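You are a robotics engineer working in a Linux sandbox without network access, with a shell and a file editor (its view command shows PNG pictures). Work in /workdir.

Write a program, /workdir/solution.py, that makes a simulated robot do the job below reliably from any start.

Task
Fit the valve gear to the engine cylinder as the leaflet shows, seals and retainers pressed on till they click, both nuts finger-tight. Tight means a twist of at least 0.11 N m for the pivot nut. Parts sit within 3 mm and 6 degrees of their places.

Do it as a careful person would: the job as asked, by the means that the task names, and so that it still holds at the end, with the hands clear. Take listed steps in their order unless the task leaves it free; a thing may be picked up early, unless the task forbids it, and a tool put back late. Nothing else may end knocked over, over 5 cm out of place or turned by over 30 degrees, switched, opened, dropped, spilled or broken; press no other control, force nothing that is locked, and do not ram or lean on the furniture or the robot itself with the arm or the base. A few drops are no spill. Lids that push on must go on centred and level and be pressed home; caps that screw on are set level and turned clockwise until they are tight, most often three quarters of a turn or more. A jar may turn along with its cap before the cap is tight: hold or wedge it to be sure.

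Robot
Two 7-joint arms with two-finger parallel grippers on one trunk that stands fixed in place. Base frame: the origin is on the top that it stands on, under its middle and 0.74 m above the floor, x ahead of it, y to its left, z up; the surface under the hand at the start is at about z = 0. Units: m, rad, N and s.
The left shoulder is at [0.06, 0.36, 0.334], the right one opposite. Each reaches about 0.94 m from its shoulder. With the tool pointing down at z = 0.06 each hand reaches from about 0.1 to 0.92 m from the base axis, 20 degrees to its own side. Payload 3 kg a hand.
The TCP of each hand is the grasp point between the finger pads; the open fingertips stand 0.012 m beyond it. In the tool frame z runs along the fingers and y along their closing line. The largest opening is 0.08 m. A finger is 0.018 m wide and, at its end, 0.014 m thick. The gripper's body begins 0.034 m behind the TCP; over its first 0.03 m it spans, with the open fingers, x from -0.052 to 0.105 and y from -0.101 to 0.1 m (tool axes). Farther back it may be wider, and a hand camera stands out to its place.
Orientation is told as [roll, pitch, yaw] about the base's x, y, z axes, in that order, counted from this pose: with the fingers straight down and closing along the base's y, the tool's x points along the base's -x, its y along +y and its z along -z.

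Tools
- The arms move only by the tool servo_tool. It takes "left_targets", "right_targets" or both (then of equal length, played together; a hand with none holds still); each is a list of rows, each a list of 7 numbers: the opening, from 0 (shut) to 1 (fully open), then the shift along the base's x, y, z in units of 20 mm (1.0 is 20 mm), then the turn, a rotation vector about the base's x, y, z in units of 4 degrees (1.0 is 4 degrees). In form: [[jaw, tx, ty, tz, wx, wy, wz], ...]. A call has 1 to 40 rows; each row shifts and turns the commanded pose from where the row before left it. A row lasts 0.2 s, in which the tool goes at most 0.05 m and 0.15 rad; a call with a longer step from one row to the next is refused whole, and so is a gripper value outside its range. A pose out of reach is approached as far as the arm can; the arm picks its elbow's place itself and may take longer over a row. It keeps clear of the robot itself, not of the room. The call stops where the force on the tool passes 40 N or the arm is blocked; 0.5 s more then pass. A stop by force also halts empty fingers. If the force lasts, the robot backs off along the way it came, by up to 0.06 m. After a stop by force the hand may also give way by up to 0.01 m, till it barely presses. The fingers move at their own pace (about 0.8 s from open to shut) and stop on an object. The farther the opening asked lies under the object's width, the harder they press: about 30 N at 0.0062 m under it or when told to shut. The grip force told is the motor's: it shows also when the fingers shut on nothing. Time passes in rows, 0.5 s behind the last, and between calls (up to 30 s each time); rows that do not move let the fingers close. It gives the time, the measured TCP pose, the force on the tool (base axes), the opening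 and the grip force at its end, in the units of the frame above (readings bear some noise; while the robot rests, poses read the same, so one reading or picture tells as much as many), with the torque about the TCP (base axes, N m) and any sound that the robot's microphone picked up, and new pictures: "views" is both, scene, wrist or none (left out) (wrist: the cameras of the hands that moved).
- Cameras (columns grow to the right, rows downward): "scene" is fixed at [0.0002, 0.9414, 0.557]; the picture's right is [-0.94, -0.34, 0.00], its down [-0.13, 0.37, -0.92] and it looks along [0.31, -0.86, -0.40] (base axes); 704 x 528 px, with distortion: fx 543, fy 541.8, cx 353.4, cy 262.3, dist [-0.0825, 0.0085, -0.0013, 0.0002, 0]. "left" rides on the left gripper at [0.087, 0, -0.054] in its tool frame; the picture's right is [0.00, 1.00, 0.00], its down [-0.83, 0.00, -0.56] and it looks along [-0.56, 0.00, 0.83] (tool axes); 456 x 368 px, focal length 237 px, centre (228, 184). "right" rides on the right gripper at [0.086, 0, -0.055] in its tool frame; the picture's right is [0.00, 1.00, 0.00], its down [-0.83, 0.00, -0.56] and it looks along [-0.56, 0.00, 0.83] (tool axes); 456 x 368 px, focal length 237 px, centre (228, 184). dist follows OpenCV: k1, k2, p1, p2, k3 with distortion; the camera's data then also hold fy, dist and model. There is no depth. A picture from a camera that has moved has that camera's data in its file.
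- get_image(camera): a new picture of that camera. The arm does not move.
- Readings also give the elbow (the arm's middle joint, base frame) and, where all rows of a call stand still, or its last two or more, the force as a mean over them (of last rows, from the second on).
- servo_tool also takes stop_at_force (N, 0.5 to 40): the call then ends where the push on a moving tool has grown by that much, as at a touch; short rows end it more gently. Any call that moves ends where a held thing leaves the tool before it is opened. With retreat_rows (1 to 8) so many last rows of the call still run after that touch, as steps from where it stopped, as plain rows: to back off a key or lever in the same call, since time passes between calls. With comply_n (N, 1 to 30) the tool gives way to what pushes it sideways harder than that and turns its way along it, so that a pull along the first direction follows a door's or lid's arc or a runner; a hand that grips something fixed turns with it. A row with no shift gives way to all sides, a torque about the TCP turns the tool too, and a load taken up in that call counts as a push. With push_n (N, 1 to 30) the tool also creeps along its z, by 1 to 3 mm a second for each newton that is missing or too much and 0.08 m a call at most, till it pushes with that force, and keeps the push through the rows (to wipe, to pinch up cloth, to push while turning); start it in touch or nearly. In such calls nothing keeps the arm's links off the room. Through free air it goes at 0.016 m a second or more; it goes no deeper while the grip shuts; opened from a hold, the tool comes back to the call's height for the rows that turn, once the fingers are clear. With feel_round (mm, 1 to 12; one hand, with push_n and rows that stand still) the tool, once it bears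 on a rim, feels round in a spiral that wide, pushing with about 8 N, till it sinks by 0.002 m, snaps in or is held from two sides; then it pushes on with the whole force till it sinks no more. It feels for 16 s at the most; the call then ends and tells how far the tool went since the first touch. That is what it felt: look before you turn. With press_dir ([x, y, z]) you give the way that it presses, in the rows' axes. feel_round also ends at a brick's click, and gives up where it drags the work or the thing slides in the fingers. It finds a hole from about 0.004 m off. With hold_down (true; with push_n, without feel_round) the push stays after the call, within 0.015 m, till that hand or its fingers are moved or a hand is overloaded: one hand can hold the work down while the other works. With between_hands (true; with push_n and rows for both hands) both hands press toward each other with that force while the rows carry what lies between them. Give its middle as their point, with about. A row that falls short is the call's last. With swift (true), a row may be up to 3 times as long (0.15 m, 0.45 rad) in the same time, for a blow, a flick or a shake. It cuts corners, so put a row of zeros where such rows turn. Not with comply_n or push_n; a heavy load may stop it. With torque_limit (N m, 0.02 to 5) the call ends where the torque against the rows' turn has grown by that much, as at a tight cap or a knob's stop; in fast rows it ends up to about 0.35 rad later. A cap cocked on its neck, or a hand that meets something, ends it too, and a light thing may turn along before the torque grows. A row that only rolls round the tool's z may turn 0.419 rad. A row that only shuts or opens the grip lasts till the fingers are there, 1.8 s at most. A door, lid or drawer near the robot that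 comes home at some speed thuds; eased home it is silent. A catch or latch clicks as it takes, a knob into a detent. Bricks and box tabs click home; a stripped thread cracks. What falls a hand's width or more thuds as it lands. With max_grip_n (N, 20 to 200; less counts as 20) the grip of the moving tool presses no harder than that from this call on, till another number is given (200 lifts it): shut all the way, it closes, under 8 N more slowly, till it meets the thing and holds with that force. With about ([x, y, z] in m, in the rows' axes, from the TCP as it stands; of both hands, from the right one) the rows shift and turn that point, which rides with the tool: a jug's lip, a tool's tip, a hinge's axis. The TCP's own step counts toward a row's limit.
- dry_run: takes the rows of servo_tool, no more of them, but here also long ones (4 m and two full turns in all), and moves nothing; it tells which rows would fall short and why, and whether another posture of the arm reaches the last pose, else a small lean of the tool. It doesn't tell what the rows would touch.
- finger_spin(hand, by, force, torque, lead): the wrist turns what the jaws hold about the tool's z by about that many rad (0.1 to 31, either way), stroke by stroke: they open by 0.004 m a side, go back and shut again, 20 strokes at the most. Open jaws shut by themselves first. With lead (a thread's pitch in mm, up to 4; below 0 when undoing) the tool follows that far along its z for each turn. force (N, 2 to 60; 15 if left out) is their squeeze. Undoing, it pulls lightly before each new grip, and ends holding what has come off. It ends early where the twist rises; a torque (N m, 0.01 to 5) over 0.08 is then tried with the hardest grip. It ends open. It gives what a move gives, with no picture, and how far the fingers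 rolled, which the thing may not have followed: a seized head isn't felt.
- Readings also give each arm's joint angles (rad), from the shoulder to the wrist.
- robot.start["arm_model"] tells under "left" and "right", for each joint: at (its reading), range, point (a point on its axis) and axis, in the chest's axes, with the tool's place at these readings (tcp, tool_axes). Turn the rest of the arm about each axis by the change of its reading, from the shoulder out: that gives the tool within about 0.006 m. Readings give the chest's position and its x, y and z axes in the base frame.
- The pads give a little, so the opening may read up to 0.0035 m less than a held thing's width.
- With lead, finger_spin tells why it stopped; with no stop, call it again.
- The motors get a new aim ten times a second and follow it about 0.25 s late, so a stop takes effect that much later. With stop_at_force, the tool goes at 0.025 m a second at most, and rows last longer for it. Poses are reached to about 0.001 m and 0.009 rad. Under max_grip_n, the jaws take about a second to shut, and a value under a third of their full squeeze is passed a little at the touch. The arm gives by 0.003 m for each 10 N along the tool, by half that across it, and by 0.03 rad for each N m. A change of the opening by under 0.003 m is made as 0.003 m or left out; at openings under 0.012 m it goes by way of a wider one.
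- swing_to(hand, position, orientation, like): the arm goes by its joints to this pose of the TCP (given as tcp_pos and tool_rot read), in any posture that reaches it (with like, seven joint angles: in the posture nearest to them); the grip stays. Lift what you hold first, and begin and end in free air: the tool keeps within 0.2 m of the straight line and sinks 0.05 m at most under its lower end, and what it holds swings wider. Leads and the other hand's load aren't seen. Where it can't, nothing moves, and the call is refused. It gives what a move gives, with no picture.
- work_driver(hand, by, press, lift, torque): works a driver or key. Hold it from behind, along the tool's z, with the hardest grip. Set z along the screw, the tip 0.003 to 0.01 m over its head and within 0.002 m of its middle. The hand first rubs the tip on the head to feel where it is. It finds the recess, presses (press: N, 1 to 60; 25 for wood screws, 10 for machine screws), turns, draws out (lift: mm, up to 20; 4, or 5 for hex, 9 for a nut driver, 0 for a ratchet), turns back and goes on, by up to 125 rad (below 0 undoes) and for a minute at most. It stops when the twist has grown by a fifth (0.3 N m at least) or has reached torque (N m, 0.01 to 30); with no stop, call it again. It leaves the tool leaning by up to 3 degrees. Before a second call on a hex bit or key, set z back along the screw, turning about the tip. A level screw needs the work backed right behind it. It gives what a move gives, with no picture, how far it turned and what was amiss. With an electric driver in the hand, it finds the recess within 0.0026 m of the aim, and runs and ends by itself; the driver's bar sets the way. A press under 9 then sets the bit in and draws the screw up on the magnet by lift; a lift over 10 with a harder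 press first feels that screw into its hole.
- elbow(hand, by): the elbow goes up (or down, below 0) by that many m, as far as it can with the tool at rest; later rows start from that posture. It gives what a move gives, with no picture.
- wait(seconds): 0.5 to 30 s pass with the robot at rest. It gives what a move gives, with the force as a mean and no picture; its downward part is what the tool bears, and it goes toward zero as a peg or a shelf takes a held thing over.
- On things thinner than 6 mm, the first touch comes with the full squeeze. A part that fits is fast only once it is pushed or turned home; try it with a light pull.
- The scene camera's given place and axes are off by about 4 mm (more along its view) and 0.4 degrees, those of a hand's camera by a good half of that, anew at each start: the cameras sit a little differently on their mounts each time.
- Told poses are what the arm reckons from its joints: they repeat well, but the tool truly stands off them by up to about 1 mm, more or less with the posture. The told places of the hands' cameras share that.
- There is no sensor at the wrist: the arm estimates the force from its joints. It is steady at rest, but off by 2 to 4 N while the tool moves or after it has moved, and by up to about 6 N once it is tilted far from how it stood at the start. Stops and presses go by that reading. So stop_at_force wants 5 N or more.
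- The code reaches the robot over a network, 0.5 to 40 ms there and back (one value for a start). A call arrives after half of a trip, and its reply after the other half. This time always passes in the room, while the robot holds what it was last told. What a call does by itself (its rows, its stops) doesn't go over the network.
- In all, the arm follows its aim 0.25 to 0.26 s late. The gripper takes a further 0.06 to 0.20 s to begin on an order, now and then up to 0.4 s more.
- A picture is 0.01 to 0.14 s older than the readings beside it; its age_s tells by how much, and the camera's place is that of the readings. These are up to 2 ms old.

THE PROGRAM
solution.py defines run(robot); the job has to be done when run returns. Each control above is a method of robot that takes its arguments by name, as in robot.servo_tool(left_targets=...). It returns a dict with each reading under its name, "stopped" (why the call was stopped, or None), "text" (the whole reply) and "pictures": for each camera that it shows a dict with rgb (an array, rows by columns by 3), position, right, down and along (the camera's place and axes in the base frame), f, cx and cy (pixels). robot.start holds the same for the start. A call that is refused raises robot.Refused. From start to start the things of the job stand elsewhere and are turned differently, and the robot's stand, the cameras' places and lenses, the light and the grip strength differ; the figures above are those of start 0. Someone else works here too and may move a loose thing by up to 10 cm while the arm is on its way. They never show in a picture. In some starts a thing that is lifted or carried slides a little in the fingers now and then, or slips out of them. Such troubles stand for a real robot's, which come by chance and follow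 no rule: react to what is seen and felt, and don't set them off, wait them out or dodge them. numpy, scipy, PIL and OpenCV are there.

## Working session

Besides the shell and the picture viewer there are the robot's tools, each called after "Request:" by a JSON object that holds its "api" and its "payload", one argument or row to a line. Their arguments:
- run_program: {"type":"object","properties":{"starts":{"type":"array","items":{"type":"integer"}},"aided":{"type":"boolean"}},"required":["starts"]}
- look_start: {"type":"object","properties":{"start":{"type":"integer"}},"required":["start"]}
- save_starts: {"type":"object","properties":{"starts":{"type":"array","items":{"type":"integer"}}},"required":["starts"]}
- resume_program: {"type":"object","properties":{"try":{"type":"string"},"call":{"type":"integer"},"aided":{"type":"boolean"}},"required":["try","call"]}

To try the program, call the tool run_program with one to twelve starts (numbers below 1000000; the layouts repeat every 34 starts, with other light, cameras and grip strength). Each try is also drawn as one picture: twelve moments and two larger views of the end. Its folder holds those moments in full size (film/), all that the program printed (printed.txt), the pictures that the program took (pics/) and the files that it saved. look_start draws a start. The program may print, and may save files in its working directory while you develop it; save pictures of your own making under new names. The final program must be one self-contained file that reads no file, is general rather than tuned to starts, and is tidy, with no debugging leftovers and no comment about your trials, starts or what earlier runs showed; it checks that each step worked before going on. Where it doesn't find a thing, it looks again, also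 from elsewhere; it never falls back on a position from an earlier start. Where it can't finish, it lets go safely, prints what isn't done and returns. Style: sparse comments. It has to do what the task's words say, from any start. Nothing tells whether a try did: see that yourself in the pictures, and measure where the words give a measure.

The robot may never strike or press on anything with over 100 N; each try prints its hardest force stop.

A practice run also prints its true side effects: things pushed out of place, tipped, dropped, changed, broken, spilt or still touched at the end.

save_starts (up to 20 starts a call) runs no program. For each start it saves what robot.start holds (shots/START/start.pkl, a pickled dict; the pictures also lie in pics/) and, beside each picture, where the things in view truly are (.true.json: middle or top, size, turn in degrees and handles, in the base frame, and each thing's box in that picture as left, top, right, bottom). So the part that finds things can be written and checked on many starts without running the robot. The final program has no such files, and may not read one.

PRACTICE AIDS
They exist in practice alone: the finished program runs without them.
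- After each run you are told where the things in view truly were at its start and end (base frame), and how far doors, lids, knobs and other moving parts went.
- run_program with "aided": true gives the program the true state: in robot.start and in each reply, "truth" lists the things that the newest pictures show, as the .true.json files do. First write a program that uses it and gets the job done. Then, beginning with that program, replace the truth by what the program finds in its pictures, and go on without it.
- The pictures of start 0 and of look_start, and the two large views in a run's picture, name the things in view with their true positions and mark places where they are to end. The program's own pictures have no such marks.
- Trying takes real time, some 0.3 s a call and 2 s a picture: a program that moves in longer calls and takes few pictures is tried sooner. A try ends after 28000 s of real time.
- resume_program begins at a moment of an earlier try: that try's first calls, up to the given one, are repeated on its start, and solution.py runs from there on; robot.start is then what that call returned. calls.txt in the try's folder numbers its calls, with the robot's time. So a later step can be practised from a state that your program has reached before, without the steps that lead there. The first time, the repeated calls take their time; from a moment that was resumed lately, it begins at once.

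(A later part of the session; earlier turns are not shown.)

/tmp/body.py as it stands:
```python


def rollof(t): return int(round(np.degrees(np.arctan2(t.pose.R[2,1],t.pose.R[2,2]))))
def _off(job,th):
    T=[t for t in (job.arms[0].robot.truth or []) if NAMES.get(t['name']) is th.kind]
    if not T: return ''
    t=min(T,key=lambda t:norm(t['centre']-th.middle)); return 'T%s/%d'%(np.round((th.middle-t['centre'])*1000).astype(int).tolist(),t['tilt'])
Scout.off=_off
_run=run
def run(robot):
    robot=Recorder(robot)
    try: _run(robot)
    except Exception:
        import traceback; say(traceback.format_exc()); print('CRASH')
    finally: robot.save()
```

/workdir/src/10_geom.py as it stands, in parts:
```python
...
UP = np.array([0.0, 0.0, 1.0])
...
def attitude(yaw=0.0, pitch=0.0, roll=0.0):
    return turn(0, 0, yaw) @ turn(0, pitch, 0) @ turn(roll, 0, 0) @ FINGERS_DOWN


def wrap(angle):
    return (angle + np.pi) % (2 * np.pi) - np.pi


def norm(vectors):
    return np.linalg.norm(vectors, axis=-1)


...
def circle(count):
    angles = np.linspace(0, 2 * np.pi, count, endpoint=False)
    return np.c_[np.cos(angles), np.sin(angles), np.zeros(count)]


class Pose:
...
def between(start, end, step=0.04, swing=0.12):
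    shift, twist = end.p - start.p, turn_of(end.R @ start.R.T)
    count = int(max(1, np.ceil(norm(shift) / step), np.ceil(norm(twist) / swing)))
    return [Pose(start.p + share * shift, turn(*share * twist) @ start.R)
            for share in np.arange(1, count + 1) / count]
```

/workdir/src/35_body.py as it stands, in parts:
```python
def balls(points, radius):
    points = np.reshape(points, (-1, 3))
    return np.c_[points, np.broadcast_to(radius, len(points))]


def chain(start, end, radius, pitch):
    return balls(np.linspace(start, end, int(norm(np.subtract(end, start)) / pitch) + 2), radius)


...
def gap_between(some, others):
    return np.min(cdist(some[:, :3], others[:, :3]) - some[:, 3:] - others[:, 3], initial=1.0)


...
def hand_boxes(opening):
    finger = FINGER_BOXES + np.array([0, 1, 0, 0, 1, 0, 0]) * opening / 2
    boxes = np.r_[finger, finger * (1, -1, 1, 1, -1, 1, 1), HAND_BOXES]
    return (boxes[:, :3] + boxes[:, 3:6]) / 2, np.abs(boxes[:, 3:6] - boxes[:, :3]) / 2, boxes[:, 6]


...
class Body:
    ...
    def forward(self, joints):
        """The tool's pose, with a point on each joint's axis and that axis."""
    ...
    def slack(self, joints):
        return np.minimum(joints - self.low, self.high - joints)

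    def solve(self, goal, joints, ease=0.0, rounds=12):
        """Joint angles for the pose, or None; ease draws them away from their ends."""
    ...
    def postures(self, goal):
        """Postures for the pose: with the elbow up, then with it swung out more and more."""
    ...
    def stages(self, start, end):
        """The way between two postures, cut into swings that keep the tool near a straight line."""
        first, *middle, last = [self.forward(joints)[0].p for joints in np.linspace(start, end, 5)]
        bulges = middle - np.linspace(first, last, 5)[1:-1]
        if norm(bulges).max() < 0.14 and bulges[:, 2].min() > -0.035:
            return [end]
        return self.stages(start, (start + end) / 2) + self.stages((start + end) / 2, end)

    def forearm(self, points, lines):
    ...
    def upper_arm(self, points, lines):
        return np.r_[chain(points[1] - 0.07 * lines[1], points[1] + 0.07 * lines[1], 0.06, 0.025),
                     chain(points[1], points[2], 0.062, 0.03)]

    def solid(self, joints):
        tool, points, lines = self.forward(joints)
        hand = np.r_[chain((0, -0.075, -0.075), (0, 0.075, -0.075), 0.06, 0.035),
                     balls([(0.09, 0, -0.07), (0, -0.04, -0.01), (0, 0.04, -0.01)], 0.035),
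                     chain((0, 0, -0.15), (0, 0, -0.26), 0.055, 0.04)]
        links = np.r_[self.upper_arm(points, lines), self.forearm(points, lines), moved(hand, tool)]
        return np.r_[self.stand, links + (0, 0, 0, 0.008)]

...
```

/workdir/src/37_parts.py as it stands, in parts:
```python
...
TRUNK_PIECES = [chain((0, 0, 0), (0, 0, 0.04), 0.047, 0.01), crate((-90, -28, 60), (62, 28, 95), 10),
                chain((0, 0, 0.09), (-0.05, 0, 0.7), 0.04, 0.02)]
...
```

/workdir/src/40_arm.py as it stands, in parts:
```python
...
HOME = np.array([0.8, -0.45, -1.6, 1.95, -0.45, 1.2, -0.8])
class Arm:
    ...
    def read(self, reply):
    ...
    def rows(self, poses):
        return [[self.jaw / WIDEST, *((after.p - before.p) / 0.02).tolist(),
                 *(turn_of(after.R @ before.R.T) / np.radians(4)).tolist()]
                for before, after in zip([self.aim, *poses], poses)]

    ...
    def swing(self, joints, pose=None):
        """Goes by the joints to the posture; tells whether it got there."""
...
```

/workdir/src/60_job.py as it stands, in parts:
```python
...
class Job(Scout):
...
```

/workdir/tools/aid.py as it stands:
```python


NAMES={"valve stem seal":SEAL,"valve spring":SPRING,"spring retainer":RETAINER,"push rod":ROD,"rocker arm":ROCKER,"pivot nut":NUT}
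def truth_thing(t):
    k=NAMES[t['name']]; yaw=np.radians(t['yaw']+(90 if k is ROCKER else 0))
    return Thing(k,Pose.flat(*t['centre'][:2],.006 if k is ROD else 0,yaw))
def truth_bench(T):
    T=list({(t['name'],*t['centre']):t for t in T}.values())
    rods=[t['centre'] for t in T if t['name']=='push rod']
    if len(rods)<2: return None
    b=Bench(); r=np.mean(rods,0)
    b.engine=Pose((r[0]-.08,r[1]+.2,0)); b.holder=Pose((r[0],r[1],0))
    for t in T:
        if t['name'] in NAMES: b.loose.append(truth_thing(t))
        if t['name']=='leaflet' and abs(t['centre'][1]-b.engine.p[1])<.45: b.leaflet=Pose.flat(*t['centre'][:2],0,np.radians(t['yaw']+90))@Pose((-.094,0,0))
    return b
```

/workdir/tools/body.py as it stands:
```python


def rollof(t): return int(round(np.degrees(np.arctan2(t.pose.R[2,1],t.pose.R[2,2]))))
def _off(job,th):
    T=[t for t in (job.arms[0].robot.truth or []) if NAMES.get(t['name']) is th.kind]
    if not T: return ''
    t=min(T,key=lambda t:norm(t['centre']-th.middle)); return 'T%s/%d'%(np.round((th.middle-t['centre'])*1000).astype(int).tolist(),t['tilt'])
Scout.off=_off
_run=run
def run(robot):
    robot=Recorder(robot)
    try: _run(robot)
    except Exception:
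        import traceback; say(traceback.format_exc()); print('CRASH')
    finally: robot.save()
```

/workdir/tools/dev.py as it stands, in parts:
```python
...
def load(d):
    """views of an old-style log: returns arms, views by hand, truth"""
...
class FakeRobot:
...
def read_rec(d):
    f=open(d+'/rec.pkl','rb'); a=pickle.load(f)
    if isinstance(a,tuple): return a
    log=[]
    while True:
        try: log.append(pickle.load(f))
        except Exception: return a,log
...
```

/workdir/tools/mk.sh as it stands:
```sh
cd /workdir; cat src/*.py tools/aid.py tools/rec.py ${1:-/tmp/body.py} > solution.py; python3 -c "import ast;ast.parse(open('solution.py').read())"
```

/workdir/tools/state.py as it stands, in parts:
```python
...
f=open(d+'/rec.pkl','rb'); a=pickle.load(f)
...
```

```bash
cd /workdir; cp tools/body.py /tmp/body.py; sh tools/mk.sh; cat > /tmp/p1.py <<'E'
import pickle,re,collections
m,out=pickle.load(open('/workdir/runs/028_start0/probe.pkl','rb'))
c=collections.Counter()
for q,ql,P,row,t in out:
    s=re.sub(r'[-\d.]+','#',t.replace('\n',' | '))
    c[s[:400]]+=1
for k,v in c.most_common(12): print(v,k)
print(out[5][4])
print(collections.Counter(o[3] for o in out))
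E
python3 /tmp/p1.py
```

```text
45 right hand would fall short: row #, #, #, #, #, #, #, #, #, #, #, #, #, #, #, #, #, #, #, #, #, #, #, #, #, #, #, #, #, #, #, #, #, #, #, #, #, #, #, # (row #: the arm would meet the robot's body; short by # m and # rad; no clear posture reaches the last pose from here)
33 right hand would fall short: row #, #, #, #, #, #, #, #, #, #, #, #, #, #, #, #, #, #, #, #, #, # (row #: the arm would meet the robot's body; short by # m and # rad; no clear posture reaches the last pose from here)
32 right hand would fall short: row #, #, #, #, #, #, #, #, #, #, #, #, #, # (row #: the arm would meet the robot's body; short by # m and # rad; no clear posture reaches the last pose from here)
32 right hand would fall short: row #, #, #, #, #, #, #, #, #, #, #, #, #, #, #, #, #, #, #, #, #, #, #, # (row #: the arm would meet the robot's body; short by # m and # rad; no clear posture reaches the last pose from here)
29 right hand would fall short: row #, #, #, #, #, #, #, #, #, #, #, # (row #: the arm would meet the robot's body; short by # m and # rad; no clear posture reaches the last pose from here)
26 right hand would fall short: row #, #, #, #, #, #, #, #, #, #, #, #, #, #, #, #, #, #, #, #, #, #, # (row #: the arm would meet the robot's body; short by # m and # rad; no clear posture reaches the last pose from here)
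22 right hand would fall short: row #, #, #, #, #, #, #, #, #, #, #, #, #, #, # (row #: the arm would meet the robot's body; short by # m and # rad; no clear posture reaches the last pose from here)
22 right hand would fall short: row #, #, #, #, #, #, #, #, #, #, #, #, #, #, #, #, #, #, #, #, # (row #: the arm would meet the robot's body; short by # m and # rad; no clear posture reaches the last pose from here)
19 right hand would fall short: row #, #, #, #, #, #, #, #, #, #, #, #, #, #, #, #, # (row #: the arm would meet the robot's body; short by # m and # rad; no clear posture reaches the last pose from here)
15 right hand would fall short: row #, #, #, #, #, #, #, #, #, #, #, #, #, #, #, # (row #: the arm would meet the other arm; short by # m and # rad; no clear posture reaches the last pose from here)
14 right hand would fall short: row #, #, #, #, #, #, #, #, #, #, # (row #: the arm would meet the robot's body; short by # m and # rad; no clear posture reaches the last pose from here)
14 right hand would fall short: row #, #, #, #, #, #, #, #, #, #, #, #, #, #, #, #, #, #, #, # (row #: the arm would meet the robot's body; short by # m and # rad; no clear posture reaches the last pose from here)
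right hand would fall short: row 1, 2, 3, 4, 5, 6, 7, 8, 9, 10, 11, 12, 13, 14, 15, 16, 17, 18, 19, 20, 21, 22, 23, 24, 25, 26, 27, 28, 29, 30, 31, 32, 33, 34, 35, 36, 37, 38, 39, 40 (row 1: the arm would meet the robot's body; short by 0.092 m and 0.471 rad; no clear posture reaches the last pose from here)
Counter({1: 81, 19: 43, 27: 42, 17: 38, 26: 35, 29: 35, 18: 30, 20: 30, 24: 28, 25: 26, 30: 26, 21: 18, 22: 17, 23: 16, 28: 15, 16: 14, 32: 11, 2: 9, 31: 8, 15: 8, 14: 6, 33: 6, 12: 5, 34: 4, 5: 3, 11: 2, 9: 2, 6: 2, 35: 2, 3: 1, 8: 1, 7: 1, 13: 1, 10: 1})
```

```bash
cd /workdir; cat > /tmp/p2.py <<'E'
exec(open('/workdir/tools/dev.py').read())
import re,collections
m,out=pickle.load(open('/workdir/runs/028_start0/probe.pkl','rb'))
job=Job(FakeRobot(0)); L,R=job.arms
D=[]
for q,ql,P,row,t in out:
    why=re.search(r'\(row \d+: ([^;]*);',t).group(1)
    if row<4: continue
    P=[Pose(*p) for p in P]
    j=q
    for p in P[:row]:
        for pp in between(R.body.forward(j)[0],p,.03,.1):
            j2=R.body.solve(pp,j)
            if j2 is None: break
            j=j2
    bad=P[row-1]; ok=P[row-2]
    mid=Pose((bad.p+ok.p)/2,bad.R)
    tool,pts,lines=R.body.forward(j)
    fa=R.body.forearm(pts,lines)
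    def hg(tool,solid):
        local = (solid[:, :3] - tool.p) @ tool.R
        middles, halves, rounding = hand_boxes(.08)
        beyond = np.maximum(np.abs(local[:, None] - middles) - halves, 0)
        gaps = np.sqrt(np.einsum("ijk,ijk->ij", beyond, beyond)) - rounding - solid[:, 3:]
        return gaps.min(), np.unravel_index(gaps.argmin(),gaps.shape)[1]
    _,pl,ll=L.body.forward(ql)
    D.append((why,mid,j,hg(mid,L.body.stand),hg(mid,L.body.upper_arm(pl,ll)),gap_between(fa,L.body.stand),gap_between(fa,L.body.upper_arm(pl,ll)),gap_between(fa,np.vstack(TRUNK_PIECES)),norm(tool.p-bad.p)))
pickle.dump([(d[0],d[1].p,d[1].R,d[2]) for d in D],open('/tmp/probe2.pkl','wb'))
print(collections.Counter(d[0] for d in D))
for d in D[::6]:
    p=d[1].p-(.06,.36,0)
    print(d[0][-12:], 'r %.3f ang %.1f z %.3f yaw %.1f lean %.2f'%(norm(p[:2]),np.arctan2(p[1],p[0]),p[2],wrap(d[1].yaw-np.pi),np.arcsin(d[1].R[2,0])), 'hand-stand %.0f(%d) hand-up %.0f(%d) fa-stand %.0f fa-up %.0f trunk %.0f err %.0f'%(d[3][0]*1000,d[3][1],d[4][0]*1000,d[4][1],d[5]*1000,d[6]*1000,d[7]*1000,d[8]*1000))
E
OMP_NUM_THREADS=1 python3 /tmp/p2.py
```

```text
Counter({"the arm would meet the robot's body": 326, 'the arm would meet the other arm': 150})
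robot's body r 0.165 ang -0.7 z 0.015 yaw -1.7 lean 0.45 hand-stand 20(8) hand-up 148(15) fa-stand 312 fa-up 267 trunk 144 err 362
robot's body r 0.285 ang -0.2 z 0.015 yaw -1.3 lean 0.00 hand-stand 117(8) hand-up 155(15) fa-stand 291 fa-up 250 trunk 146 err 322
robot's body r 0.171 ang -1.2 z 0.015 yaw -1.3 lean 0.45 hand-stand 37(12) hand-up 166(12) fa-stand 47 fa-up 62 trunk 53 err 0
he other arm r 0.105 ang -1.2 z 0.160 yaw -1.3 lean 0.45 hand-stand -28(12) hand-up 9(12) fa-stand 305 fa-up 255 trunk 128 err 300
robot's body r 0.213 ang -1.2 z 0.070 yaw -1.0 lean 0.00 hand-stand 44(12) hand-up 92(15) fa-stand 294 fa-up 244 trunk 125 err 283
robot's body r 0.267 ang -0.7 z 0.015 yaw -1.0 lean -0.35 hand-stand 74(12) hand-up 89(15) fa-stand 291 fa-up 249 trunk 141 err 287
robot's body r 0.171 ang -1.2 z 0.015 yaw -1.0 lean 0.45 hand-stand 38(12) hand-up 163(12) fa-stand 64 fa-up 56 trunk 21 err 0
he other arm r 0.111 ang -1.2 z 0.160 yaw -1.0 lean 0.45 hand-stand -21(12) hand-up 9(12) fa-stand 110 fa-up 37 trunk 7 err 0
robot's body r 0.189 ang -1.2 z 0.070 yaw -0.7 lean 0.00 hand-stand 40(12) hand-up 70(15) fa-stand 243 fa-up 199 trunk 4 err 118
robot's body r 0.231 ang -0.7 z 0.015 yaw -0.7 lean -0.35 hand-stand 26(12) hand-up 54(15) fa-stand 275 fa-up 225 trunk 118 err 313
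he other arm r 0.243 ang -0.2 z 0.160 yaw -0.7 lean -0.35 hand-stand 74(12) hand-up 37(15) fa-stand 96 fa-up 61 trunk 54 err 66
he other arm r 0.135 ang -0.2 z 0.070 yaw -0.7 lean 0.45 hand-stand 10(12) hand-up 94(12) fa-stand 31 fa-up 32 trunk 54 err 0
robot's body r 0.213 ang -0.2 z 0.015 yaw -0.3 lean 0.00 hand-stand 38(12) hand-up 88(15) fa-stand 44 fa-up 78 trunk 44 err 0
he other arm r 0.183 ang -0.2 z 0.160 yaw -0.3 lean 0.00 hand-stand 12(12) hand-up 49(12) fa-stand 61 fa-up 26 trunk 51 err 0
he other arm r 0.177 ang -0.7 z 0.160 yaw -0.3 lean -0.35 hand-stand 5(12) hand-up 9(15) fa-stand 126 fa-up 81 trunk 49 err 48
he other arm r 0.135 ang -0.7 z 0.070 yaw -0.3 lean 0.45 hand-stand 7(12) hand-up 104(12) fa-stand 50 fa-up 44 trunk 54 err 0
robot's body r 0.177 ang -0.7 z 0.015 yaw -0.0 lean 0.00 hand-stand 37(12) hand-up 80(15) fa-stand 80 fa-up 89 trunk 34 err 0
he other arm r 0.135 ang -0.7 z 0.160 yaw -0.0 lean 0.00 hand-stand 9(12) hand-up -1(16) fa-stand 85 fa-up 26 trunk 43 err 0
robot's body r 0.189 ang -0.7 z 0.070 yaw -0.0 lean -0.35 hand-stand 17(16) hand-up 23(15) fa-stand 113 fa-up 102 trunk 44 err 0
robot's body r 0.159 ang -0.7 z 0.015 yaw -0.0 lean 0.45 hand-stand 43(12) hand-up 149(15) fa-stand 53 fa-up 70 trunk 57 err 0
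robot's body r 0.135 ang -0.7 z 0.160 yaw -0.0 lean 0.45 hand-stand 20(12) hand-up 42(12) fa-stand 93 fa-up 53 trunk 70 err 0
robot's body r 0.171 ang -0.7 z 0.070 yaw 0.0 lean 0.00 hand-stand 38(12) hand-up 65(15) fa-stand 78 fa-up 61 trunk 49 err 0
robot's body r 0.189 ang -0.7 z 0.015 yaw 0.0 lean -0.35 hand-stand 17(16) hand-up 42(15) fa-stand 113 fa-up 129 trunk 32 err 0
he other arm r 0.165 ang -0.7 z 0.160 yaw 0.0 lean -0.35 hand-stand 0(16) hand-up 1(16) fa-stand 110 fa-up 60 trunk 30 err 0
robot's body r 0.141 ang -0.7 z 0.070 yaw 0.0 lean 0.45 hand-stand 26(12) hand-up 103(16) fa-stand 47 fa-up 42 trunk 56 err 0
robot's body r 0.189 ang -0.7 z 0.015 yaw 0.3 lean 0.00 hand-stand 31(8) hand-up 92(15) fa-stand 89 fa-up 98 trunk 42 err 0
he other arm r 0.153 ang -0.7 z 0.160 yaw 0.3 lean 0.00 hand-stand 7(8) hand-up 5(16) fa-stand 95 fa-up 40 trunk 50 err 0
robot's body r 0.207 ang -0.7 z 0.070 yaw 0.3 lean -0.35 hand-stand 32(16) hand-up 65(15) fa-stand 153 fa-up 147 trunk 59 err 0
robot's body r 0.165 ang -0.7 z 0.015 yaw 0.3 lean 0.45 hand-stand 26(8) hand-up 130(15) fa-stand 45 fa-up 63 trunk 55 err 0
robot's body r 0.201 ang -0.7 z 0.015 yaw 0.7 lean 0.00 hand-stand 29(8) hand-up 103(15) fa-stand 98 fa-up 107 trunk 48 err 0
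he other arm r 0.165 ang -0.7 z 0.160 yaw 0.7 lean 0.00 hand-stand 1(8) hand-up 12(16) fa-stand 101 fa-up 50 trunk 54 err 0
robot's body r 0.207 ang -0.7 z 0.070 yaw 0.7 lean -0.35 hand-stand 40(8) hand-up 93(15) fa-stand 176 fa-up 171 trunk 55 err 0
robot's body r 0.195 ang -0.7 z 0.015 yaw 0.7 lean 0.45 hand-stand 30(8) hand-up 127(15) fa-stand 53 fa-up 71 trunk 59 err 0
robot's body r 0.207 ang -0.7 z 0.015 yaw 1.0 lean 0.00 hand-stand 33(8) hand-up 109(15) fa-stand 102 fa-up 112 trunk 52 err 0
he other arm r 0.165 ang -0.7 z 0.160 yaw 1.0 lean 0.00 hand-stand 1(8) hand-up 12(16) fa-stand 101 fa-up 50 trunk 55 err 0
robot's body r 0.201 ang -0.7 z 0.070 yaw 1.0 lean -0.35 hand-stand 39(8) hand-up 105(16) fa-stand 173 fa-up 164 trunk 41 err 0
robot's body r 0.207 ang -0.7 z 0.015 yaw 1.0 lean 0.45 hand-stand 32(8) hand-up 104(15) fa-stand 44 fa-up 64 trunk 55 err 0
robot's body r 0.195 ang -0.7 z 0.015 yaw 1.3 lean 0.00 hand-stand 25(8) hand-up 98(15) fa-stand 95 fa-up 104 trunk 48 err 0
he other arm r 0.153 ang -0.7 z 0.160 yaw 1.3 lean 0.00 hand-stand 2(8) hand-up 7(16) fa-stand 95 fa-up 41 trunk 51 err 0
robot's body r 0.183 ang -0.7 z 0.070 yaw 1.3 lean -0.35 hand-stand 40(8) hand-up 107(16) fa-stand 126 fa-up 112 trunk 32 err 0
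robot's body r 0.219 ang -0.7 z 0.015 yaw 1.3 lean 0.45 hand-stand 35(8) hand-up 81(15) fa-stand 39 fa-up 63 trunk 51 err 0
robot's body r 0.165 ang -0.7 z 0.015 yaw 1.7 lean 0.00 hand-stand 19(8) hand-up 69(15) fa-stand 75 fa-up 84 trunk 36 err 0
robot's body r 0.141 ang -0.7 z 0.160 yaw 1.7 lean 0.00 hand-stand 19(9) hand-up 10(16) fa-stand 89 fa-up 32 trunk 48 err 0
robot's body r 0.147 ang -0.7 z 0.070 yaw 1.7 lean -0.35 hand-stand 35(0) hand-up 100(16) fa-stand 81 fa-up 60 trunk 31 err 0
robot's body r 0.207 ang -0.7 z 0.015 yaw 1.7 lean 0.45 hand-stand 22(16) hand-up 43(15) fa-stand 23 fa-up 52 trunk 39 err 0
robot's body r 0.159 ang -0.7 z 0.015 yaw 2.0 lean 0.00 hand-stand 37(11) hand-up 63(15) fa-stand 72 fa-up 80 trunk 35 err 0
he other arm r 0.123 ang -0.7 z 0.160 yaw 2.0 lean 0.00 hand-stand 9(11) hand-up 13(16) fa-stand 81 fa-up 19 trunk 44 err 0
robot's body r 0.141 ang -0.7 z 0.070 yaw 2.0 lean -0.35 hand-stand 41(0) hand-up 113(15) fa-stand 65 fa-up 45 trunk 42 err 0
robot's body r 0.207 ang -0.7 z 0.015 yaw 2.0 lean 0.45 hand-stand 11(15) hand-up 27(15) fa-stand 33 fa-up 58 trunk 35 err 0
robot's body r 0.171 ang -0.7 z 0.015 yaw 1.6 lean 0.00 hand-stand 19(8) hand-up 75(15) fa-stand 79 fa-up 88 trunk 39 err 0
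robot's body r 0.147 ang -0.7 z 0.160 yaw 1.6 lean 0.00 hand-stand 18(9) hand-up 13(16) fa-stand 93 fa-up 37 trunk 51 err 0
robot's body r 0.153 ang -0.7 z 0.070 yaw 1.6 lean -0.35 hand-stand 38(0) hand-up 100(16) fa-stand 91 fa-up 71 trunk 34 err 0
robot's body r 0.207 ang -0.7 z 0.015 yaw 1.6 lean 0.45 hand-stand 22(16) hand-up 47(15) fa-stand 22 fa-up 51 trunk 36 err 0
robot's body r 0.153 ang -0.7 z 0.015 yaw 1.9 lean 0.00 hand-stand 32(8) hand-up 58(15) fa-stand 68 fa-up 77 trunk 33 err 0
robot's body r 0.129 ang -0.7 z 0.160 yaw 1.9 lean 0.00 hand-stand 16(11) hand-up 14(16) fa-stand 84 fa-up 24 trunk 46 err 0
robot's body r 0.141 ang -0.7 z 0.070 yaw 1.9 lean -0.35 hand-stand 39(0) hand-up 111(15) fa-stand 70 fa-up 49 trunk 42 err 0
robot's body r 0.201 ang -0.7 z 0.015 yaw 1.9 lean 0.45 hand-stand 12(15) hand-up 24(15) fa-stand 24 fa-up 51 trunk 30 err 0
robot's body r 0.159 ang -0.7 z 0.015 yaw 2.3 lean 0.00 hand-stand 38(11) hand-up 63(15) fa-stand 73 fa-up 81 trunk 37 err 0
he other arm r 0.117 ang -0.7 z 0.160 yaw 2.3 lean 0.00 hand-stand 3(11) hand-up 11(15) fa-stand 78 fa-up 15 trunk 44 err 0
robot's body r 0.141 ang -0.7 z 0.070 yaw 2.3 lean -0.35 hand-stand 46(11) hand-up 116(15) fa-stand 63 fa-up 46 trunk 54 err 0
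robot's body r 0.213 ang -0.7 z 0.015 yaw 2.3 lean 0.45 hand-stand -1(15) hand-up 27(15) fa-stand 56 fa-up 74 trunk 35 err 0
he other arm r 0.207 ang -0.7 z 0.160 yaw 2.3 lean 0.45 hand-stand 40(15) hand-up 6(15) fa-stand 73 fa-up 22 trunk 57 err 0
robot's body r 0.159 ang -0.7 z 0.070 yaw 2.6 lean 0.00 hand-stand 45(11) hand-up 53(15) fa-stand 74 fa-up 56 trunk 52 err 0
robot's body r 0.141 ang -0.7 z 0.015 yaw 2.6 lean -0.35 hand-stand 41(11) hand-up 135(15) fa-stand 49 fa-up 63 trunk 50 err 0
robot's body r 0.111 ang -0.7 z 0.160 yaw 2.6 lean -0.35 hand-stand 16(11) hand-up 57(15) fa-stand 85 fa-up 32 trunk 71 err 0
he other arm r 0.207 ang -0.7 z 0.070 yaw 2.6 lean 0.45 hand-stand 2(15) hand-up -5(15) fa-stand 77 fa-up 65 trunk 47 err 0
robot's body r 0.159 ang -0.7 z 0.015 yaw 2.9 lean 0.00 hand-stand 38(11) hand-up 63(15) fa-stand 74 fa-up 82 trunk 39 err 0
he other arm r 0.141 ang -0.7 z 0.160 yaw 2.9 lean 0.00 hand-stand 27(11) hand-up 14(16) fa-stand 91 fa-up 34 trunk 51 err 0
robot's body r 0.141 ang -0.7 z 0.070 yaw 2.9 lean -0.35 hand-stand 44(11) hand-up 104(16) fa-stand 52 fa-up 44 trunk 64 err 0
robot's body r 0.207 ang -0.7 z 0.015 yaw 2.9 lean 0.45 hand-stand 16(15) hand-up 36(15) fa-stand 102 fa-up 121 trunk 41 err 0
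he other arm r 0.195 ang -0.7 z 0.160 yaw 2.9 lean 0.45 hand-stand 26(16) hand-up 11(15) fa-stand 113 fa-up 65 trunk 40 err 0
robot's body r 0.171 ang -0.7 z 0.070 yaw -3.0 lean 0.00 hand-stand 37(16) hand-up 65(15) fa-stand 82 fa-up 66 trunk 59 err 0
robot's body r 0.153 ang -0.7 z 0.015 yaw -3.0 lean -0.35 hand-stand 32(8) hand-up 116(15) fa-stand 45 fa-up 64 trunk 61 err 0
robot's body r 0.147 ang -0.7 z 0.160 yaw -3.0 lean -0.35 hand-stand 35(8) hand-up 37(16) fa-stand 95 fa-up 54 trunk 81 err 0
robot's body r 0.213 ang -0.7 z 0.070 yaw -3.0 lean 0.45 hand-stand 28(16) hand-up 43(15) fa-stand 135 fa-up 133 trunk 65 err 0
robot's body r 0.195 ang -0.7 z 0.015 yaw -2.7 lean 0.00 hand-stand 30(8) hand-up 98(15) fa-stand 100 fa-up 108 trunk 56 err 0
he other arm r 0.159 ang -0.7 z 0.160 yaw -2.7 lean 0.00 hand-stand 4(8) hand-up 8(16) fa-stand 101 fa-up 49 trunk 58 err 0
robot's body r 0.183 ang -0.7 z 0.070 yaw -2.7 lean -0.35 hand-stand 36(8) hand-up 95(16) fa-stand 65 fa-up 60 trunk 78 err 0
robot's body r 0.213 ang -0.7 z 0.015 yaw -2.7 lean 0.45 hand-stand 35(8) hand-up 93(15) fa-stand 160 fa-up 178 trunk 52 err 0
he other arm r 0.171 ang -0.7 z 0.160 yaw -2.7 lean 0.45 hand-stand -6(8) hand-up 11(16) fa-stand 145 fa-up 111 trunk 45 err 0
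```

```bash
cd /workdir; cat > /tmp/p3.py <<'E'
exec(open('/workdir/tools/dev.py').read())
from scipy.optimize import least_squares
D=pickle.load(open('/tmp/probe2.pkl','rb'))
B=[Pose(p-(.06,.36,0),R) for w,p,R,j in D if 'body' in w]
O=[Pose(p-(.06,.36,0),R) for w,p,R,j in D if 'body' not in w]
middles, halves, rounding = hand_boxes(.08)
def hg(tool,solid,ex=0):
    local = (solid[:, :3] - tool.p) @ tool.R
    beyond = np.maximum(np.abs(local[:, None] - middles) - halves, 0)
    gaps = np.sqrt(np.einsum("ijk,ijk->ij", beyond, beyond)) - rounding - solid[:, 3:]-ex
    return gaps.min(), np.unravel_index(gaps.argmin(),gaps.shape)
def model(v):
    r0,r1,h,m,x0=v[:5]
    zs=np.linspace(0,h,12); rs=np.linspace(r0,r1,12)
    return np.vstack([balls(circle(60)*r+(x0,0,z),m) for z,r in zip(zs,rs)])
def res(v):
    S=model(v); return np.array([hg(t,S)[0] for t in B])*1000
f=least_squares(res,[.075,.06,.14,.035,0],loss='cauchy',f_scale=3,x_scale=.01,diff_step=1e-3,max_nfev=25)
print(f.x*1000); r=res(f.x); print(np.percentile(r,[0,5,25,50,75,90,95]).round(1))
S=model(f.x); idx=np.array([hg(t,S)[1][1] for t in B])
for k in sorted(set(idx)): print(k,(idx==k).sum(),np.percentile(r[idx==k],[0,25,50,75]).round(1))
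print('other-arm cases vs body', np.percentile([hg(t,S)[0]*1000 for t in O],[0,5,25,50]).round(1))
E
OMP_NUM_THREADS=1 timeout 500 python3 /tmp/p3.py
```

```text
[107.93 107.63 168.27  -3.61  -0.87]
[-11.6  -8.4  -1.4  -0.3   2.6   3.4   5.6]
0 6 [2.6 2.6 2.6 2.6]
1 25 [1.6 1.6 1.6 2. ]
4 10 [2.6 2.6 3.2 4. ]
5 3 [1.6 1.6 1.6 1.6]
8 111 [-1.4 -1.4 -1.4 -0.3]
9 16 [-1.4 -1.4 -0.7 -0.4]
11 53 [2.6 2.6 2.6 3.4]
12 61 [-11.6  -2.6  -0.3   1.7]
13 1 [-0.8 -0.8 -0.8 -0.8]
15 10 [-11.5 -11.2  -9.5  -6.3]
16 30 [-8.4 -8.4 -6.5 -2.5]
other-arm cases vs body [-5.4  0.8  1.6  7.6]
```

```bash
cd /workdir; cat > /tmp/p3b.py <<'E'
exec(open('/tmp/p3.py').read().split('def model')[0])
def m1(v):
    r,h=v[:2]; return chain((0,0,0),(0,0,h),r,.01)
def m2(v):
    r,h,m=v[:3]; return np.vstack([balls(circle(48)*(r-m)+(0,0,z),m) for z in np.linspace(0,h-m,8)])
for model,x in ((m1,[.105,.1]),(m2,[.105,.165,.03])):
    res=lambda v:np.array([hg(t,S)[0] for S in [model(v)] for t in B])*1000
    f=least_squares(res,x,loss='cauchy',f_scale=3,x_scale=.01,diff_step=1e-3,max_nfev=25)
    print(f.x*1000); r=res(f.x); print(np.percentile(r,[0,5,25,50,75,90,95]).round(1))
    S=model(f.x); idx=np.array([hg(t,S)[1][1] for t in B])
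    for k in sorted(set(idx)): print('  ',k,(idx==k).sum(),np.percentile(r[idx==k],[0,25,50,75]).round(1))
    print('other-arm cases vs body', np.percentile([hg(t,S)[0]*1000 for t in O],[0,5,25,50]).round(1))
E
OMP_NUM_THREADS=1 timeout 500 python3 /tmp/p3b.py
cat > /tmp/probe.py <<'E'


import re
def run(robot):
    job=Job(robot); L,R=job.arms; out=[]
    def goto(arm,pose):
        q=next(arm.body.postures(pose))
        for via in arm.body.stages(arm.joints,q): arm.swing(via)
    def probe(tag,arm,base,ang,z,A,r0,r1):
        u=np.array([np.cos(ang),np.sin(ang),0])
        P=[Pose(base+u*r0+.3*UP,A)]+[Pose(base+u*r+z*UP,A) for r in np.linspace(r0,r1,39)]
        t=robot.dry_run(**{arm.name+'_targets':arm.rows(P)})['text']
        m=re.search(r'row (\d+)',t) if 'short' in t else None
        out.append((tag,arm.joints,[(p.p,p.R) for p in P],m and int(m.group(1)),t[t.find('(row'):]))
    L.swing(HOME)
    for yaw0 in (-1.0,1.0,2.6):
        goto(R,Pose((.33,-.02,.3),attitude(yaw0)))
        for dy,lean,z,ang in itertools.product((-.8,0,.8),(0,-.35,.45),(.015,.07,.16),(-.5,0,.5)):
            probe('trunk',R,np.zeros(3),ang,z,attitude(yaw0+dy,lean),.26,.05)
    R.swing(HOME)
    for yaw0 in (-1.0,1.0,2.6):
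        goto(L,Pose((.45,.4,.3),attitude(yaw0)))
        for dy,lean,z,ang in itertools.product((-.8,0,.8),(0,-.35,.45),(.015,.07),(0,.7)):
            probe('own',L,np.array([.06,.36,0]),ang,z,attitude(yaw0+dy,lean),.33,.1)
    pickle.dump(out,open('probe.pkl','wb'))
E
sh tools/mk.sh /tmp/probe.py
```

```text
[100.52 127.61]
[-24.6  -6.8  -2.4   0.1   3.3   5.    7. ]
   0 25 [-2.3  1.4  3.4  5.2]
   4 11 [2.2 4.  5.7 6.9]
   8 132 [-7.9 -3.1 -1.5  0.3]
   9 6 [-2.1 -1.9 -1.1 -0.1]
   11 56 [-2.3  1.1  3.6  3.9]
   12 61 [-18.2  -0.9   1.2   3.5]
   15 9 [-1.7 -0.8 -0.2  3. ]
   16 26 [-24.6 -12.1  -5.3  -1.7]
other-arm cases vs body [-29.1 -22.3  -7.4   4.8]
[104.32 148.31  -3.52]
[-8.5 -5.6 -1.5 -0.3  2.5  3.4  6.2]
   0 33 [2.5 2.5 2.5 2.5]
   4 15 [2.5 2.5 2.5 3.7]
   5 1 [4.1 4.1 4.1 4.1]
   8 111 [-1.5 -1.5 -1.5 -0.6]
   9 20 [-1.5 -1.5 -1.   0.5]
   11 51 [2.5 2.5 2.5 3.1]
   12 57 [-4.5 -2.2  0.2  1.4]
   15 9 [-5.4 -4.8 -4.1 -1.5]
   16 29 [-8.5 -8.5 -6.3 -3.4]
other-arm cases vs body [-3.3  2.5  5.5 13.2]
```

Request:
{"api": "run_program", "payload": {
  "starts": [0],
  "aided": true
}}

```text
start 0: the program ran to its end; ended at 37 s after 359 calls; force stops 0; side effects: none; picture: runs/029_start0/film.png
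truly, at the start (base frame, m): valve spring middle [0.284, 0.213, 0.017], turned -29.0 degrees; push rod middle [0.42, -0.096, 0.071], turned -90.0 degrees; rocker arm middle [0.209, 0.189, 0.007], turned 110.0 degrees; valve spring middle [0.458, 0.091, 0.017], turned 137.0 degrees; push rod middle [0.42, -0.144, 0.071], turned -90.0 degrees; rocker arm middle [0.285, -0.171, 0.007], turned -77.0 degrees; spring retainer middle [0.387, 0.339, 0.005], turned 29.0 degrees; pivot nut middle [0.397, -0.223, 0.008], turned 70.0 degrees; valve stem seal middle [0.444, 0.185, 0.006], turned 10.0 degrees; spring retainer middle [0.279, 0.166, 0.005], turned 3.0 degrees; pivot nut middle [0.61, -0.07, 0.008], turned 98.0 degrees; leaflet middle [0.607, 0.227, 0.133], turned -89.0 degrees
truly, at the end (base frame, m): valve spring middle [0.284, 0.213, 0.017], turned -29.0 degrees; push rod middle [0.42, -0.096, 0.071], turned -90.0 degrees; rocker arm middle [0.209, 0.189, 0.007], turned 110.0 degrees; valve spring middle [0.458, 0.091, 0.017], turned 137.0 degrees; push rod middle [0.42, -0.144, 0.071], turned -90.0 degrees; spring retainer middle [0.387, 0.339, 0.005], turned 29.0 degrees; pivot nut middle [0.397, -0.223, 0.008], turned 70.0 degrees; valve stem seal middle [0.444, 0.185, 0.006], turned 10.0 degrees; spring retainer middle [0.279, 0.166, 0.005], turned 3.0 degrees; leaflet middle [0.607, 0.227, 0.133], turned -89.0 degrees; gear cover middle [0.395, -0.85, 0.023], turned -90.0 degrees; cluster gear middle [0.265, -0.81, 0.016], turned -90.0 degrees; leaflet middle [0.624, -0.65, 0.133], turned -90.0 degrees; gear case middle [0.295, -0.65, 0.036], turned -90.0 degrees
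```

```bash
cd /workdir; cat > /tmp/p4.py <<'E'
exec(open('/tmp/p3.py').read().split('def model')[0])
import collections,re
out=pickle.load(open('/workdir/runs/029_start0/probe.pkl','rb'))
print(collections.Counter((t,re.sub(r'[\d.]+','#',x)[:50]) for t,q,P,row,x in out))
def cyl(r,h,c=(0,0,0)): return np.vstack([balls(circle(60)*r+(0,0,z)+c,0) for z in np.linspace(0,h,16)])
def mids(tag): return [Pose((P[row-1][0]+P[row-2][0])/2,P[row-1][1]) for t,q,P,row,x in out if t==tag and row and row>3 and 'body' in x]
S=cyl(.104,.148,(.06,.36,0)); r=np.array([hg(t,S)[0] for t in mids('own')])*1000
print('own',len(r),np.percentile(r,[0,5,25,50,75,90,95]).round(1))
T=mids('trunk'); S=np.vstack(TRUNK_PIECES)
r=np.array([hg(t,S)[0] for t in T])*1000; print('trunk now',len(r),np.percentile(r,[0,5,25,50,75,90,95]).round(1))
for z in (.015,.07,.16):
    rr=np.array([hg(t,cyl(0.0,.6))[0] for t in T if abs(t.p[2]-z)<.001])*1000
    print(z,len(rr),np.percentile(rr,[0,5,25,50,75,90,95]).round(1))
for a in (-.5,0,.5):
    rr=np.array([hg(t,cyl(0.0,.6))[0] for t in T if abs(np.arctan2(t.p[1],t.p[0])-a)<.01])*1000
    print(a,len(rr),np.percentile(rr,[0,5,25,50,75,90,95]).round(1))
print([ (round(norm(P[-1][0][:2]),3),P[-1][0][2]) for t,q,P,row,x in out if t=='trunk' and not row][:10])
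E
OMP_NUM_THREADS=1 timeout 500 python3 /tmp/p4.py
```

```text
Counter({('trunk', "(row #: the arm would meet the robot's body; short"): 192, ('own', "(row #: the arm would meet the robot's body; short"): 66, ('trunk', 'h'): 33, ('own', '(row #: joint # at its end (# is at the shoulder);'): 24, ('own', '(row #: joint #, # at its end (# is at the shoulde'): 18, ('trunk', '(row #: joint #, # at its end (# is at the shoulde'): 16, ('trunk', '(row #: joint # at its end (# is at the shoulder);'): 2})
own 60 [-12.5 -12.   -5.2  -0.5  33.4  84.3 109.6]
trunk now 174 [-65.7 -47.8 -29.7 -15.7  -6.   21.8  41.5]
0.015 69 [-19.1  10.3  28.9  39.   46.8  83.2  90.7]
0.07 63 [-27.5  -9.6   8.8  14.1  22.2  46.   62.1]
0.16 42 [-40.  -17.   -5.    4.2  20.3  48.8 117.2]
-0.5 49 [-40.  -16.3   9.9  22.1  59.9  90.3 105. ]
0 65 [-19.5 -10.6   5.3  18.2  38.4  48.1  57.8]
0.5 60 [-17.1  -9.5   9.9  23.4  40.1  54.4  76.7]
[(np.float64(0.05), np.float64(0.07)), (np.float64(0.05), np.float64(0.16)), (np.float64(0.05), np.float64(0.16)), (np.float64(0.05), np.float64(0.16)), (np.float64(0.05), np.float64(0.16)), (np.float64(0.05), np.float64(0.16)), (np.float64(0.05), np.float64(0.16)), (np.float64(0.05), np.float64(0.16)), (np.float64(0.05), np.float64(0.16)), (np.float64(0.05), np.float64(0.16))]
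```

```bash
cd /workdir; cp tools/body.py /tmp/body.py; sh tools/mk.sh; grep -n -A32 '^nut' runs/027_start117/log.txt | grep -v 'spun\|see \|load\|engine\|lies' | cut -c1-230 | head -50; cat > /tmp/p5.py <<'E'
exec(open('/tmp/p3.py').read().split('def model')[0])
out=pickle.load(open('/workdir/runs/029_start0/probe.pkl','rb'))
job=Job(FakeRobot(0)); L,R=job.arms
def cyl(r,h,c=(0,0,0)): return np.vstack([balls(circle(60)*r+(0,0,z)+c,0) for z in np.linspace(0,h,16)])
n=0
for t,q,P,row,x in out:
    if row and row>3 and 'body' in x:
        A=R if t=='trunk' else L
        P=[Pose(*p) for p in P]; j=q
        for p in P[:row]:
            for pp in between(A.body.forward(j)[0],p,.03,.1):
                j2=A.body.solve(pp,j)
                if j2 is None: break
                j=j2
        tool,pts,lines=A.body.forward(j); fa=A.body.forearm(pts,lines); p=P[row-1]
        n+=1
        if n%7==0 and norm(tool.p-p.p)<.003:
            C=[cyl(.104,.148,(.06,s*.36,0)) for s in (1,-1)]
            print(t,p.p.round(3),'yaw %.1f lean %.2f'%(wrap(p.yaw-np.pi),np.arcsin(p.R[2,0])),'hand',[int(hg(p,c)[0]*1000) for c in C],'fa',[int(gap_between(fa,c)*1000) for c in C],'axis: hand %d(%d) fa %d'%(hg(p,cyl(0,.6))[0]*1000,hg(p,cyl(0,.6))[1][1],gap_between(fa,cyl(0,.6))*1000))
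E
OMP_NUM_THREADS=1 python3 /tmp/p5.py
```

```text
155:nut -21 right False [-234.27  -40.48    7.47] 0 lean -0.35
158-TROUBLE the nut is no longer there [0.11 0.04 0.05] 
159-survey 6 [('nut', 0.76, 'T[-2, -1, -1]/0'), ('nut', 0.84, 'T[-1, -1, -1]/0')] 522
161:nut -21 right False [-229.21 -121.62    7.63] 0 lean -0.04
164-   !! 483 servo_tool ["stopped in row 4 (right hand): the arm was blocked (arm near the robot's body); the commanded pose is now the measured one"]
165-TROUBLE the fingers met something [ 0.11 -0.04  0.04] stopped in row 4 (right hand): the arm was blocked (arm near
166-survey 6 [('nut', 0.77, 'T[-2, -1, -1]/0'), ('nut', 0.85, 'T[1, -1, -1]/0')] 891
168:nut -21 right False [-229.41 -121.39    7.39] 0 lean -0.04
172-  grip 0.017 0.0176 [ 0.87  1.94 -0.19]
174-  staged [ 320.37 -141.41    7.3 ] 0 T[-1, -1, -1]/0
177:nut -21 right True [ -18.61 -219.6     7.7 ] 0 lean 0.00
181-  grip 0.0155 0.0158 [-0.6   0.14 -0.44]
185-  in -4.9 stopped in row 10 (right hand) 
189:nut 21 right True [ -70.57 -176.04    7.6 ] 0 lean 0.00
193-  grip 0.0155 0.0158 [ 0.62 -0.32 -0.97]
197-  in -5.1 stopped in row 12 (right hand) 
200-MEM 233 CPU 53
trunk [0.12 0.   0.16] yaw -1.8 lean 0.45 hand [220, 189] fa [297, 210] axis: hand 15(8) fa -24
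trunk [0.12 0.07 0.01] yaw -1.0 lean 0.45 hand [126, 202] fa [195, 169] axis: hand 40(8) fa 20
trunk [ 0.08 -0.04  0.01] yaw -0.2 lean 0.45 hand [201, 107] fa [221, 147] axis: hand 20(12) fa 27
trunk [0.13 0.   0.01] yaw 0.2 lean 0.00 hand [160, 163] fa [303, 125] axis: hand 26(12) fa 62
trunk [0.08 0.   0.01] yaw 0.2 lean 0.45 hand [150, 159] fa [204, 182] axis: hand 12(12) fa 17
trunk [0.08 0.04 0.01] yaw 1.0 lean 0.00 hand [147, 202] fa [256, 161] axis: hand 27(12) fa 10
trunk [0.07 0.   0.07] yaw 1.0 lean 0.45 hand [141, 192] fa [231, 240] axis: hand 31(0) fa -12
trunk [0.1  0.06 0.07] yaw 1.8 lean 0.00 hand [150, 207] fa [263, 204] axis: hand 17(8) fa -8
trunk [0.07 0.   0.16] yaw 1.8 lean -0.35 hand [232, 137] fa [356, 171] axis: hand 10(8) fa 39
trunk [0.07 0.04 0.07] yaw 1.8 lean 0.45 hand [118, 224] fa [198, 276] axis: hand 22(8) fa -23
trunk [0.09 0.   0.07] yaw 1.8 lean -0.35 hand [222, 135] fa [215, 220] axis: hand 17(8) fa -12
trunk [ 0.09 -0.05  0.07] yaw 1.8 lean 0.45 hand [200, 138] fa [277, 197] axis: hand -10(16) fa 7
trunk [0.08 0.   0.01] yaw 2.6 lean 0.00 hand [165, 160] fa [298, 130] axis: hand 26(11) fa 37
trunk [0.08 0.04 0.01] yaw 2.6 lean -0.35 hand [133, 187] fa [169, 199] axis: hand 44(8) fa 4
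trunk [0.08 0.   0.07] yaw 2.6 lean 0.45 hand [138, 170] fa [252, 184] axis: hand -9(16) fa -3
trunk [0.07 0.04 0.01] yaw -2.9 lean 0.00 hand [115, 190] fa [262, 163] axis: hand 23(11) fa 7
trunk [ 0.05 -0.03  0.07] yaw -2.9 lean -0.35 hand [174, 127] fa [268, 174] axis: hand 28(11) fa -22
own [0.3  0.56 0.07] yaw 2.6 lean 0.00 hand [106, 744] fa [108, 734] axis: hand 531(8) fa 493
own [0.28 0.55 0.07] yaw -2.9 lean 0.00 hand [129, 730] fa [94, 710] axis: hand 528(8) fa 435
```

```bash
cd /workdir; sed -n 60,108p tools/dev.py; cat > /tmp/p6.py <<'E'
exec(open('/tmp/p3.py').read().split('def model')[0])
st,log=read_rec('/workdir/runs/027_start117')
job=Job(FakeRobot(st)); L,R=job.arms
def cyl(r,h,c=(0,0,0)): return np.vstack([balls(circle(60)*r+(0,0,z)+c,0) for z in np.linspace(0,h,16)])
for i in range(480,485):
    n,k,o=log[i]
    if 'right_tcp_pos' not in o: continue
    R.read(o); p=R.pose; tool,pts,lines=R.body.forward(R.joints); fa=R.body.forearm(pts,lines)
    C=[cyl(.104,.148,(.06,s*.36,0)) for s in (1,-1)]; T=np.vstack(TRUNK_PIECES)
    print(i,n,p.p.round(3),'yaw %.1f'%wrap(p.yaw-np.pi),R.joints.round(2),o['right_force'],[int(hg(p,c)[0]*1000) for c in C],'fa',[int(gap_between(fa,c)*1000) for c in C],'trunk hand %d fa %d'%(hg(p,T)[0]*1000,gap_between(fa,T)*1000), R.body.slack(R.joints).round(2))
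E
OMP_NUM_THREADS=1 python3 /tmp/p6.py
```

```text
def start_views(d):
    st=read_rec(d)[0] if os.path.exists(d+'/rec.pkl') else FakeRobot(int(d.split('start')[-1])).start
    return [View(st['pictures'][h],FakeArm(st,h)) for h in('left','right')]
def bench_of(T,E):
    b=Bench(); b.engine=Pose(E); b.holder=Pose(E+(.08,-.2,0))
    lf=[t for t in T if t['name']=='leaflet' and abs(t['centre'][1]-E[1])<.45][0]; b.leaflet=Pose.flat(*lf['centre'][:2],0,np.radians(lf['yaw']+90))@Pose((-.094,0,0))
    return b
def calibrated(d):
    V,T,E=survey_set(d); b=bench_of(T,E); bodies=[Arm(FakeRobot(0),h).body for h in('left','right')]
    for h in('left','right'):
        C=[v for v in V if v.arm.name==h and v.camera.p[2]<.315 and norm((v.tool.p-E)[:2])<.08]
        if len(C)>2: C[0].arm.fix=calibrate(Pose(E),C)[0]
    for v in V:
        v.paints
        for p in b.fixtures()+[x.stand for x in bodies]: v.cover(p)
    return V,T,b
def rollof(t): return int(round(np.degrees(np.arctan2(t.pose.R[2,1],t.pose.R[2,2]))))

def read_rec(d):
    f=open(d+'/rec.pkl','rb'); a=pickle.load(f)
    if isinstance(a,tuple): return a
    log=[]
    while True:
        try: log.append(pickle.load(f))
        except Exception: return a,log
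def say(*a): print(*a)
Scout.off=lambda s,t:''
def state(run,start,call):
    """the job (in the present code's classes) as it stood just before that call of a run"""
    import subprocess
    d=f'/workdir/runs/{run:03d}_start{start}'; fn=f'/tmp/state_{run}_{start}_{call}.pkl'
    if not os.path.exists(fn): subprocess.run(['python3','/workdir/tools/state.py',d,str(call),fn],check=True)
    S=pickle.load(open(fn,'rb')); st,log=read_rec(d); job=Job(FakeRobot(st)); K={k.name:k for k in KINDS}; P=lambda p:p and Pose(*p)
    b=job.bench; b.engine,b.holder,b.leaflet=map(P,S['fix']); b.clutter=S['clutter']; b.fitted=[(K[k],s) for k,s in S['fitted']]
    b.loose=[Thing(K[k],P(p)) for k,p in S['loose']]
    for a,(fix,eng,ld,jaw) in zip(job.arms,S['arms']):
        a.read(st if not call else [o for n,k,o in log[:call] if a.name+'_tcp_pos' in o][-1]); a.aim=a.pose; a.fix=P(fix); a.engine=P(eng); a.jaw=jaw; a.load=ld and Thing(K[ld[0]],P(ld[1]))
    job.busy=job.arms[S['busy']]; job.log=log
    return job
def view_at(job,i):
    n,k,o=job.log[i]; a=[a for a in job.arms if a.name in o['pictures']][0]; a.opening=[o[a.name+'_grip_width'] for n,k,o in job.log[:i+1] if a.name+'_grip_width' in o][-1]
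    return View(o['pictures'][a.name],a)
class _A: pass
def load_set(fn):
    S=pickle.load(open(fn,'rb')); arms={}
    for h in S['fix']:
        a=arms[h]=_A(); a.name=h; a.opening=.08; a.fix=Pose(*S['fix'][h]); a.mount=Pose(*S['mount'][h])
    job=Job(FakeRobot(0)); job.bench=job.planner.bench=bench_of([S['leaflet']],S['E'])
    return job,[View(p,arms[h]) for h,p in S['views']],S['T']
480 servo_tool [ 0.11 -0.04  0.08] yaw 2.0 [ 2.11  0.04 -0.61  2.96  0.4   0.12 -0.92] [0.9, 0.6, 2.3] [248, 128] fa [325, 129] trunk hand 23 fa 5 [0.75 1.69 2.25 0.08 2.46 0.7  2.73]
481 servo_tool [ 0.11 -0.04  0.05] yaw 2.0 [ 1.63  0.16 -0.05  2.9   0.73  0.04 -1.18] [1.3, -0.8, 2.8] [248, 127] fa [291, 121] trunk hand 14 fa -24 [1.23 1.56 2.81 0.13 2.13 0.62 2.47]
483 servo_tool [ 0.11 -0.04  0.04] yaw 2.0 [ 1.48  0.21  0.1   2.89  0.73  0.   -1.19] [1.0, -0.6, -1.1] [247, 129] fa [286, 116] trunk hand 13 fa -26 [1.39 1.52 2.77 0.15 2.13 0.58 2.46]
484 servo_tool [ 0.11 -0.04  0.23] yaw 2.0 [ 1.61 -0.58 -0.25  2.93 -0.16  0.75 -0.52] [0.2, -1.3, 0.6] [278, 183] fa [428, 254] trunk hand 36 fa 55 [1.25 1.14 2.61 0.11 2.7  1.32 2.59]
```

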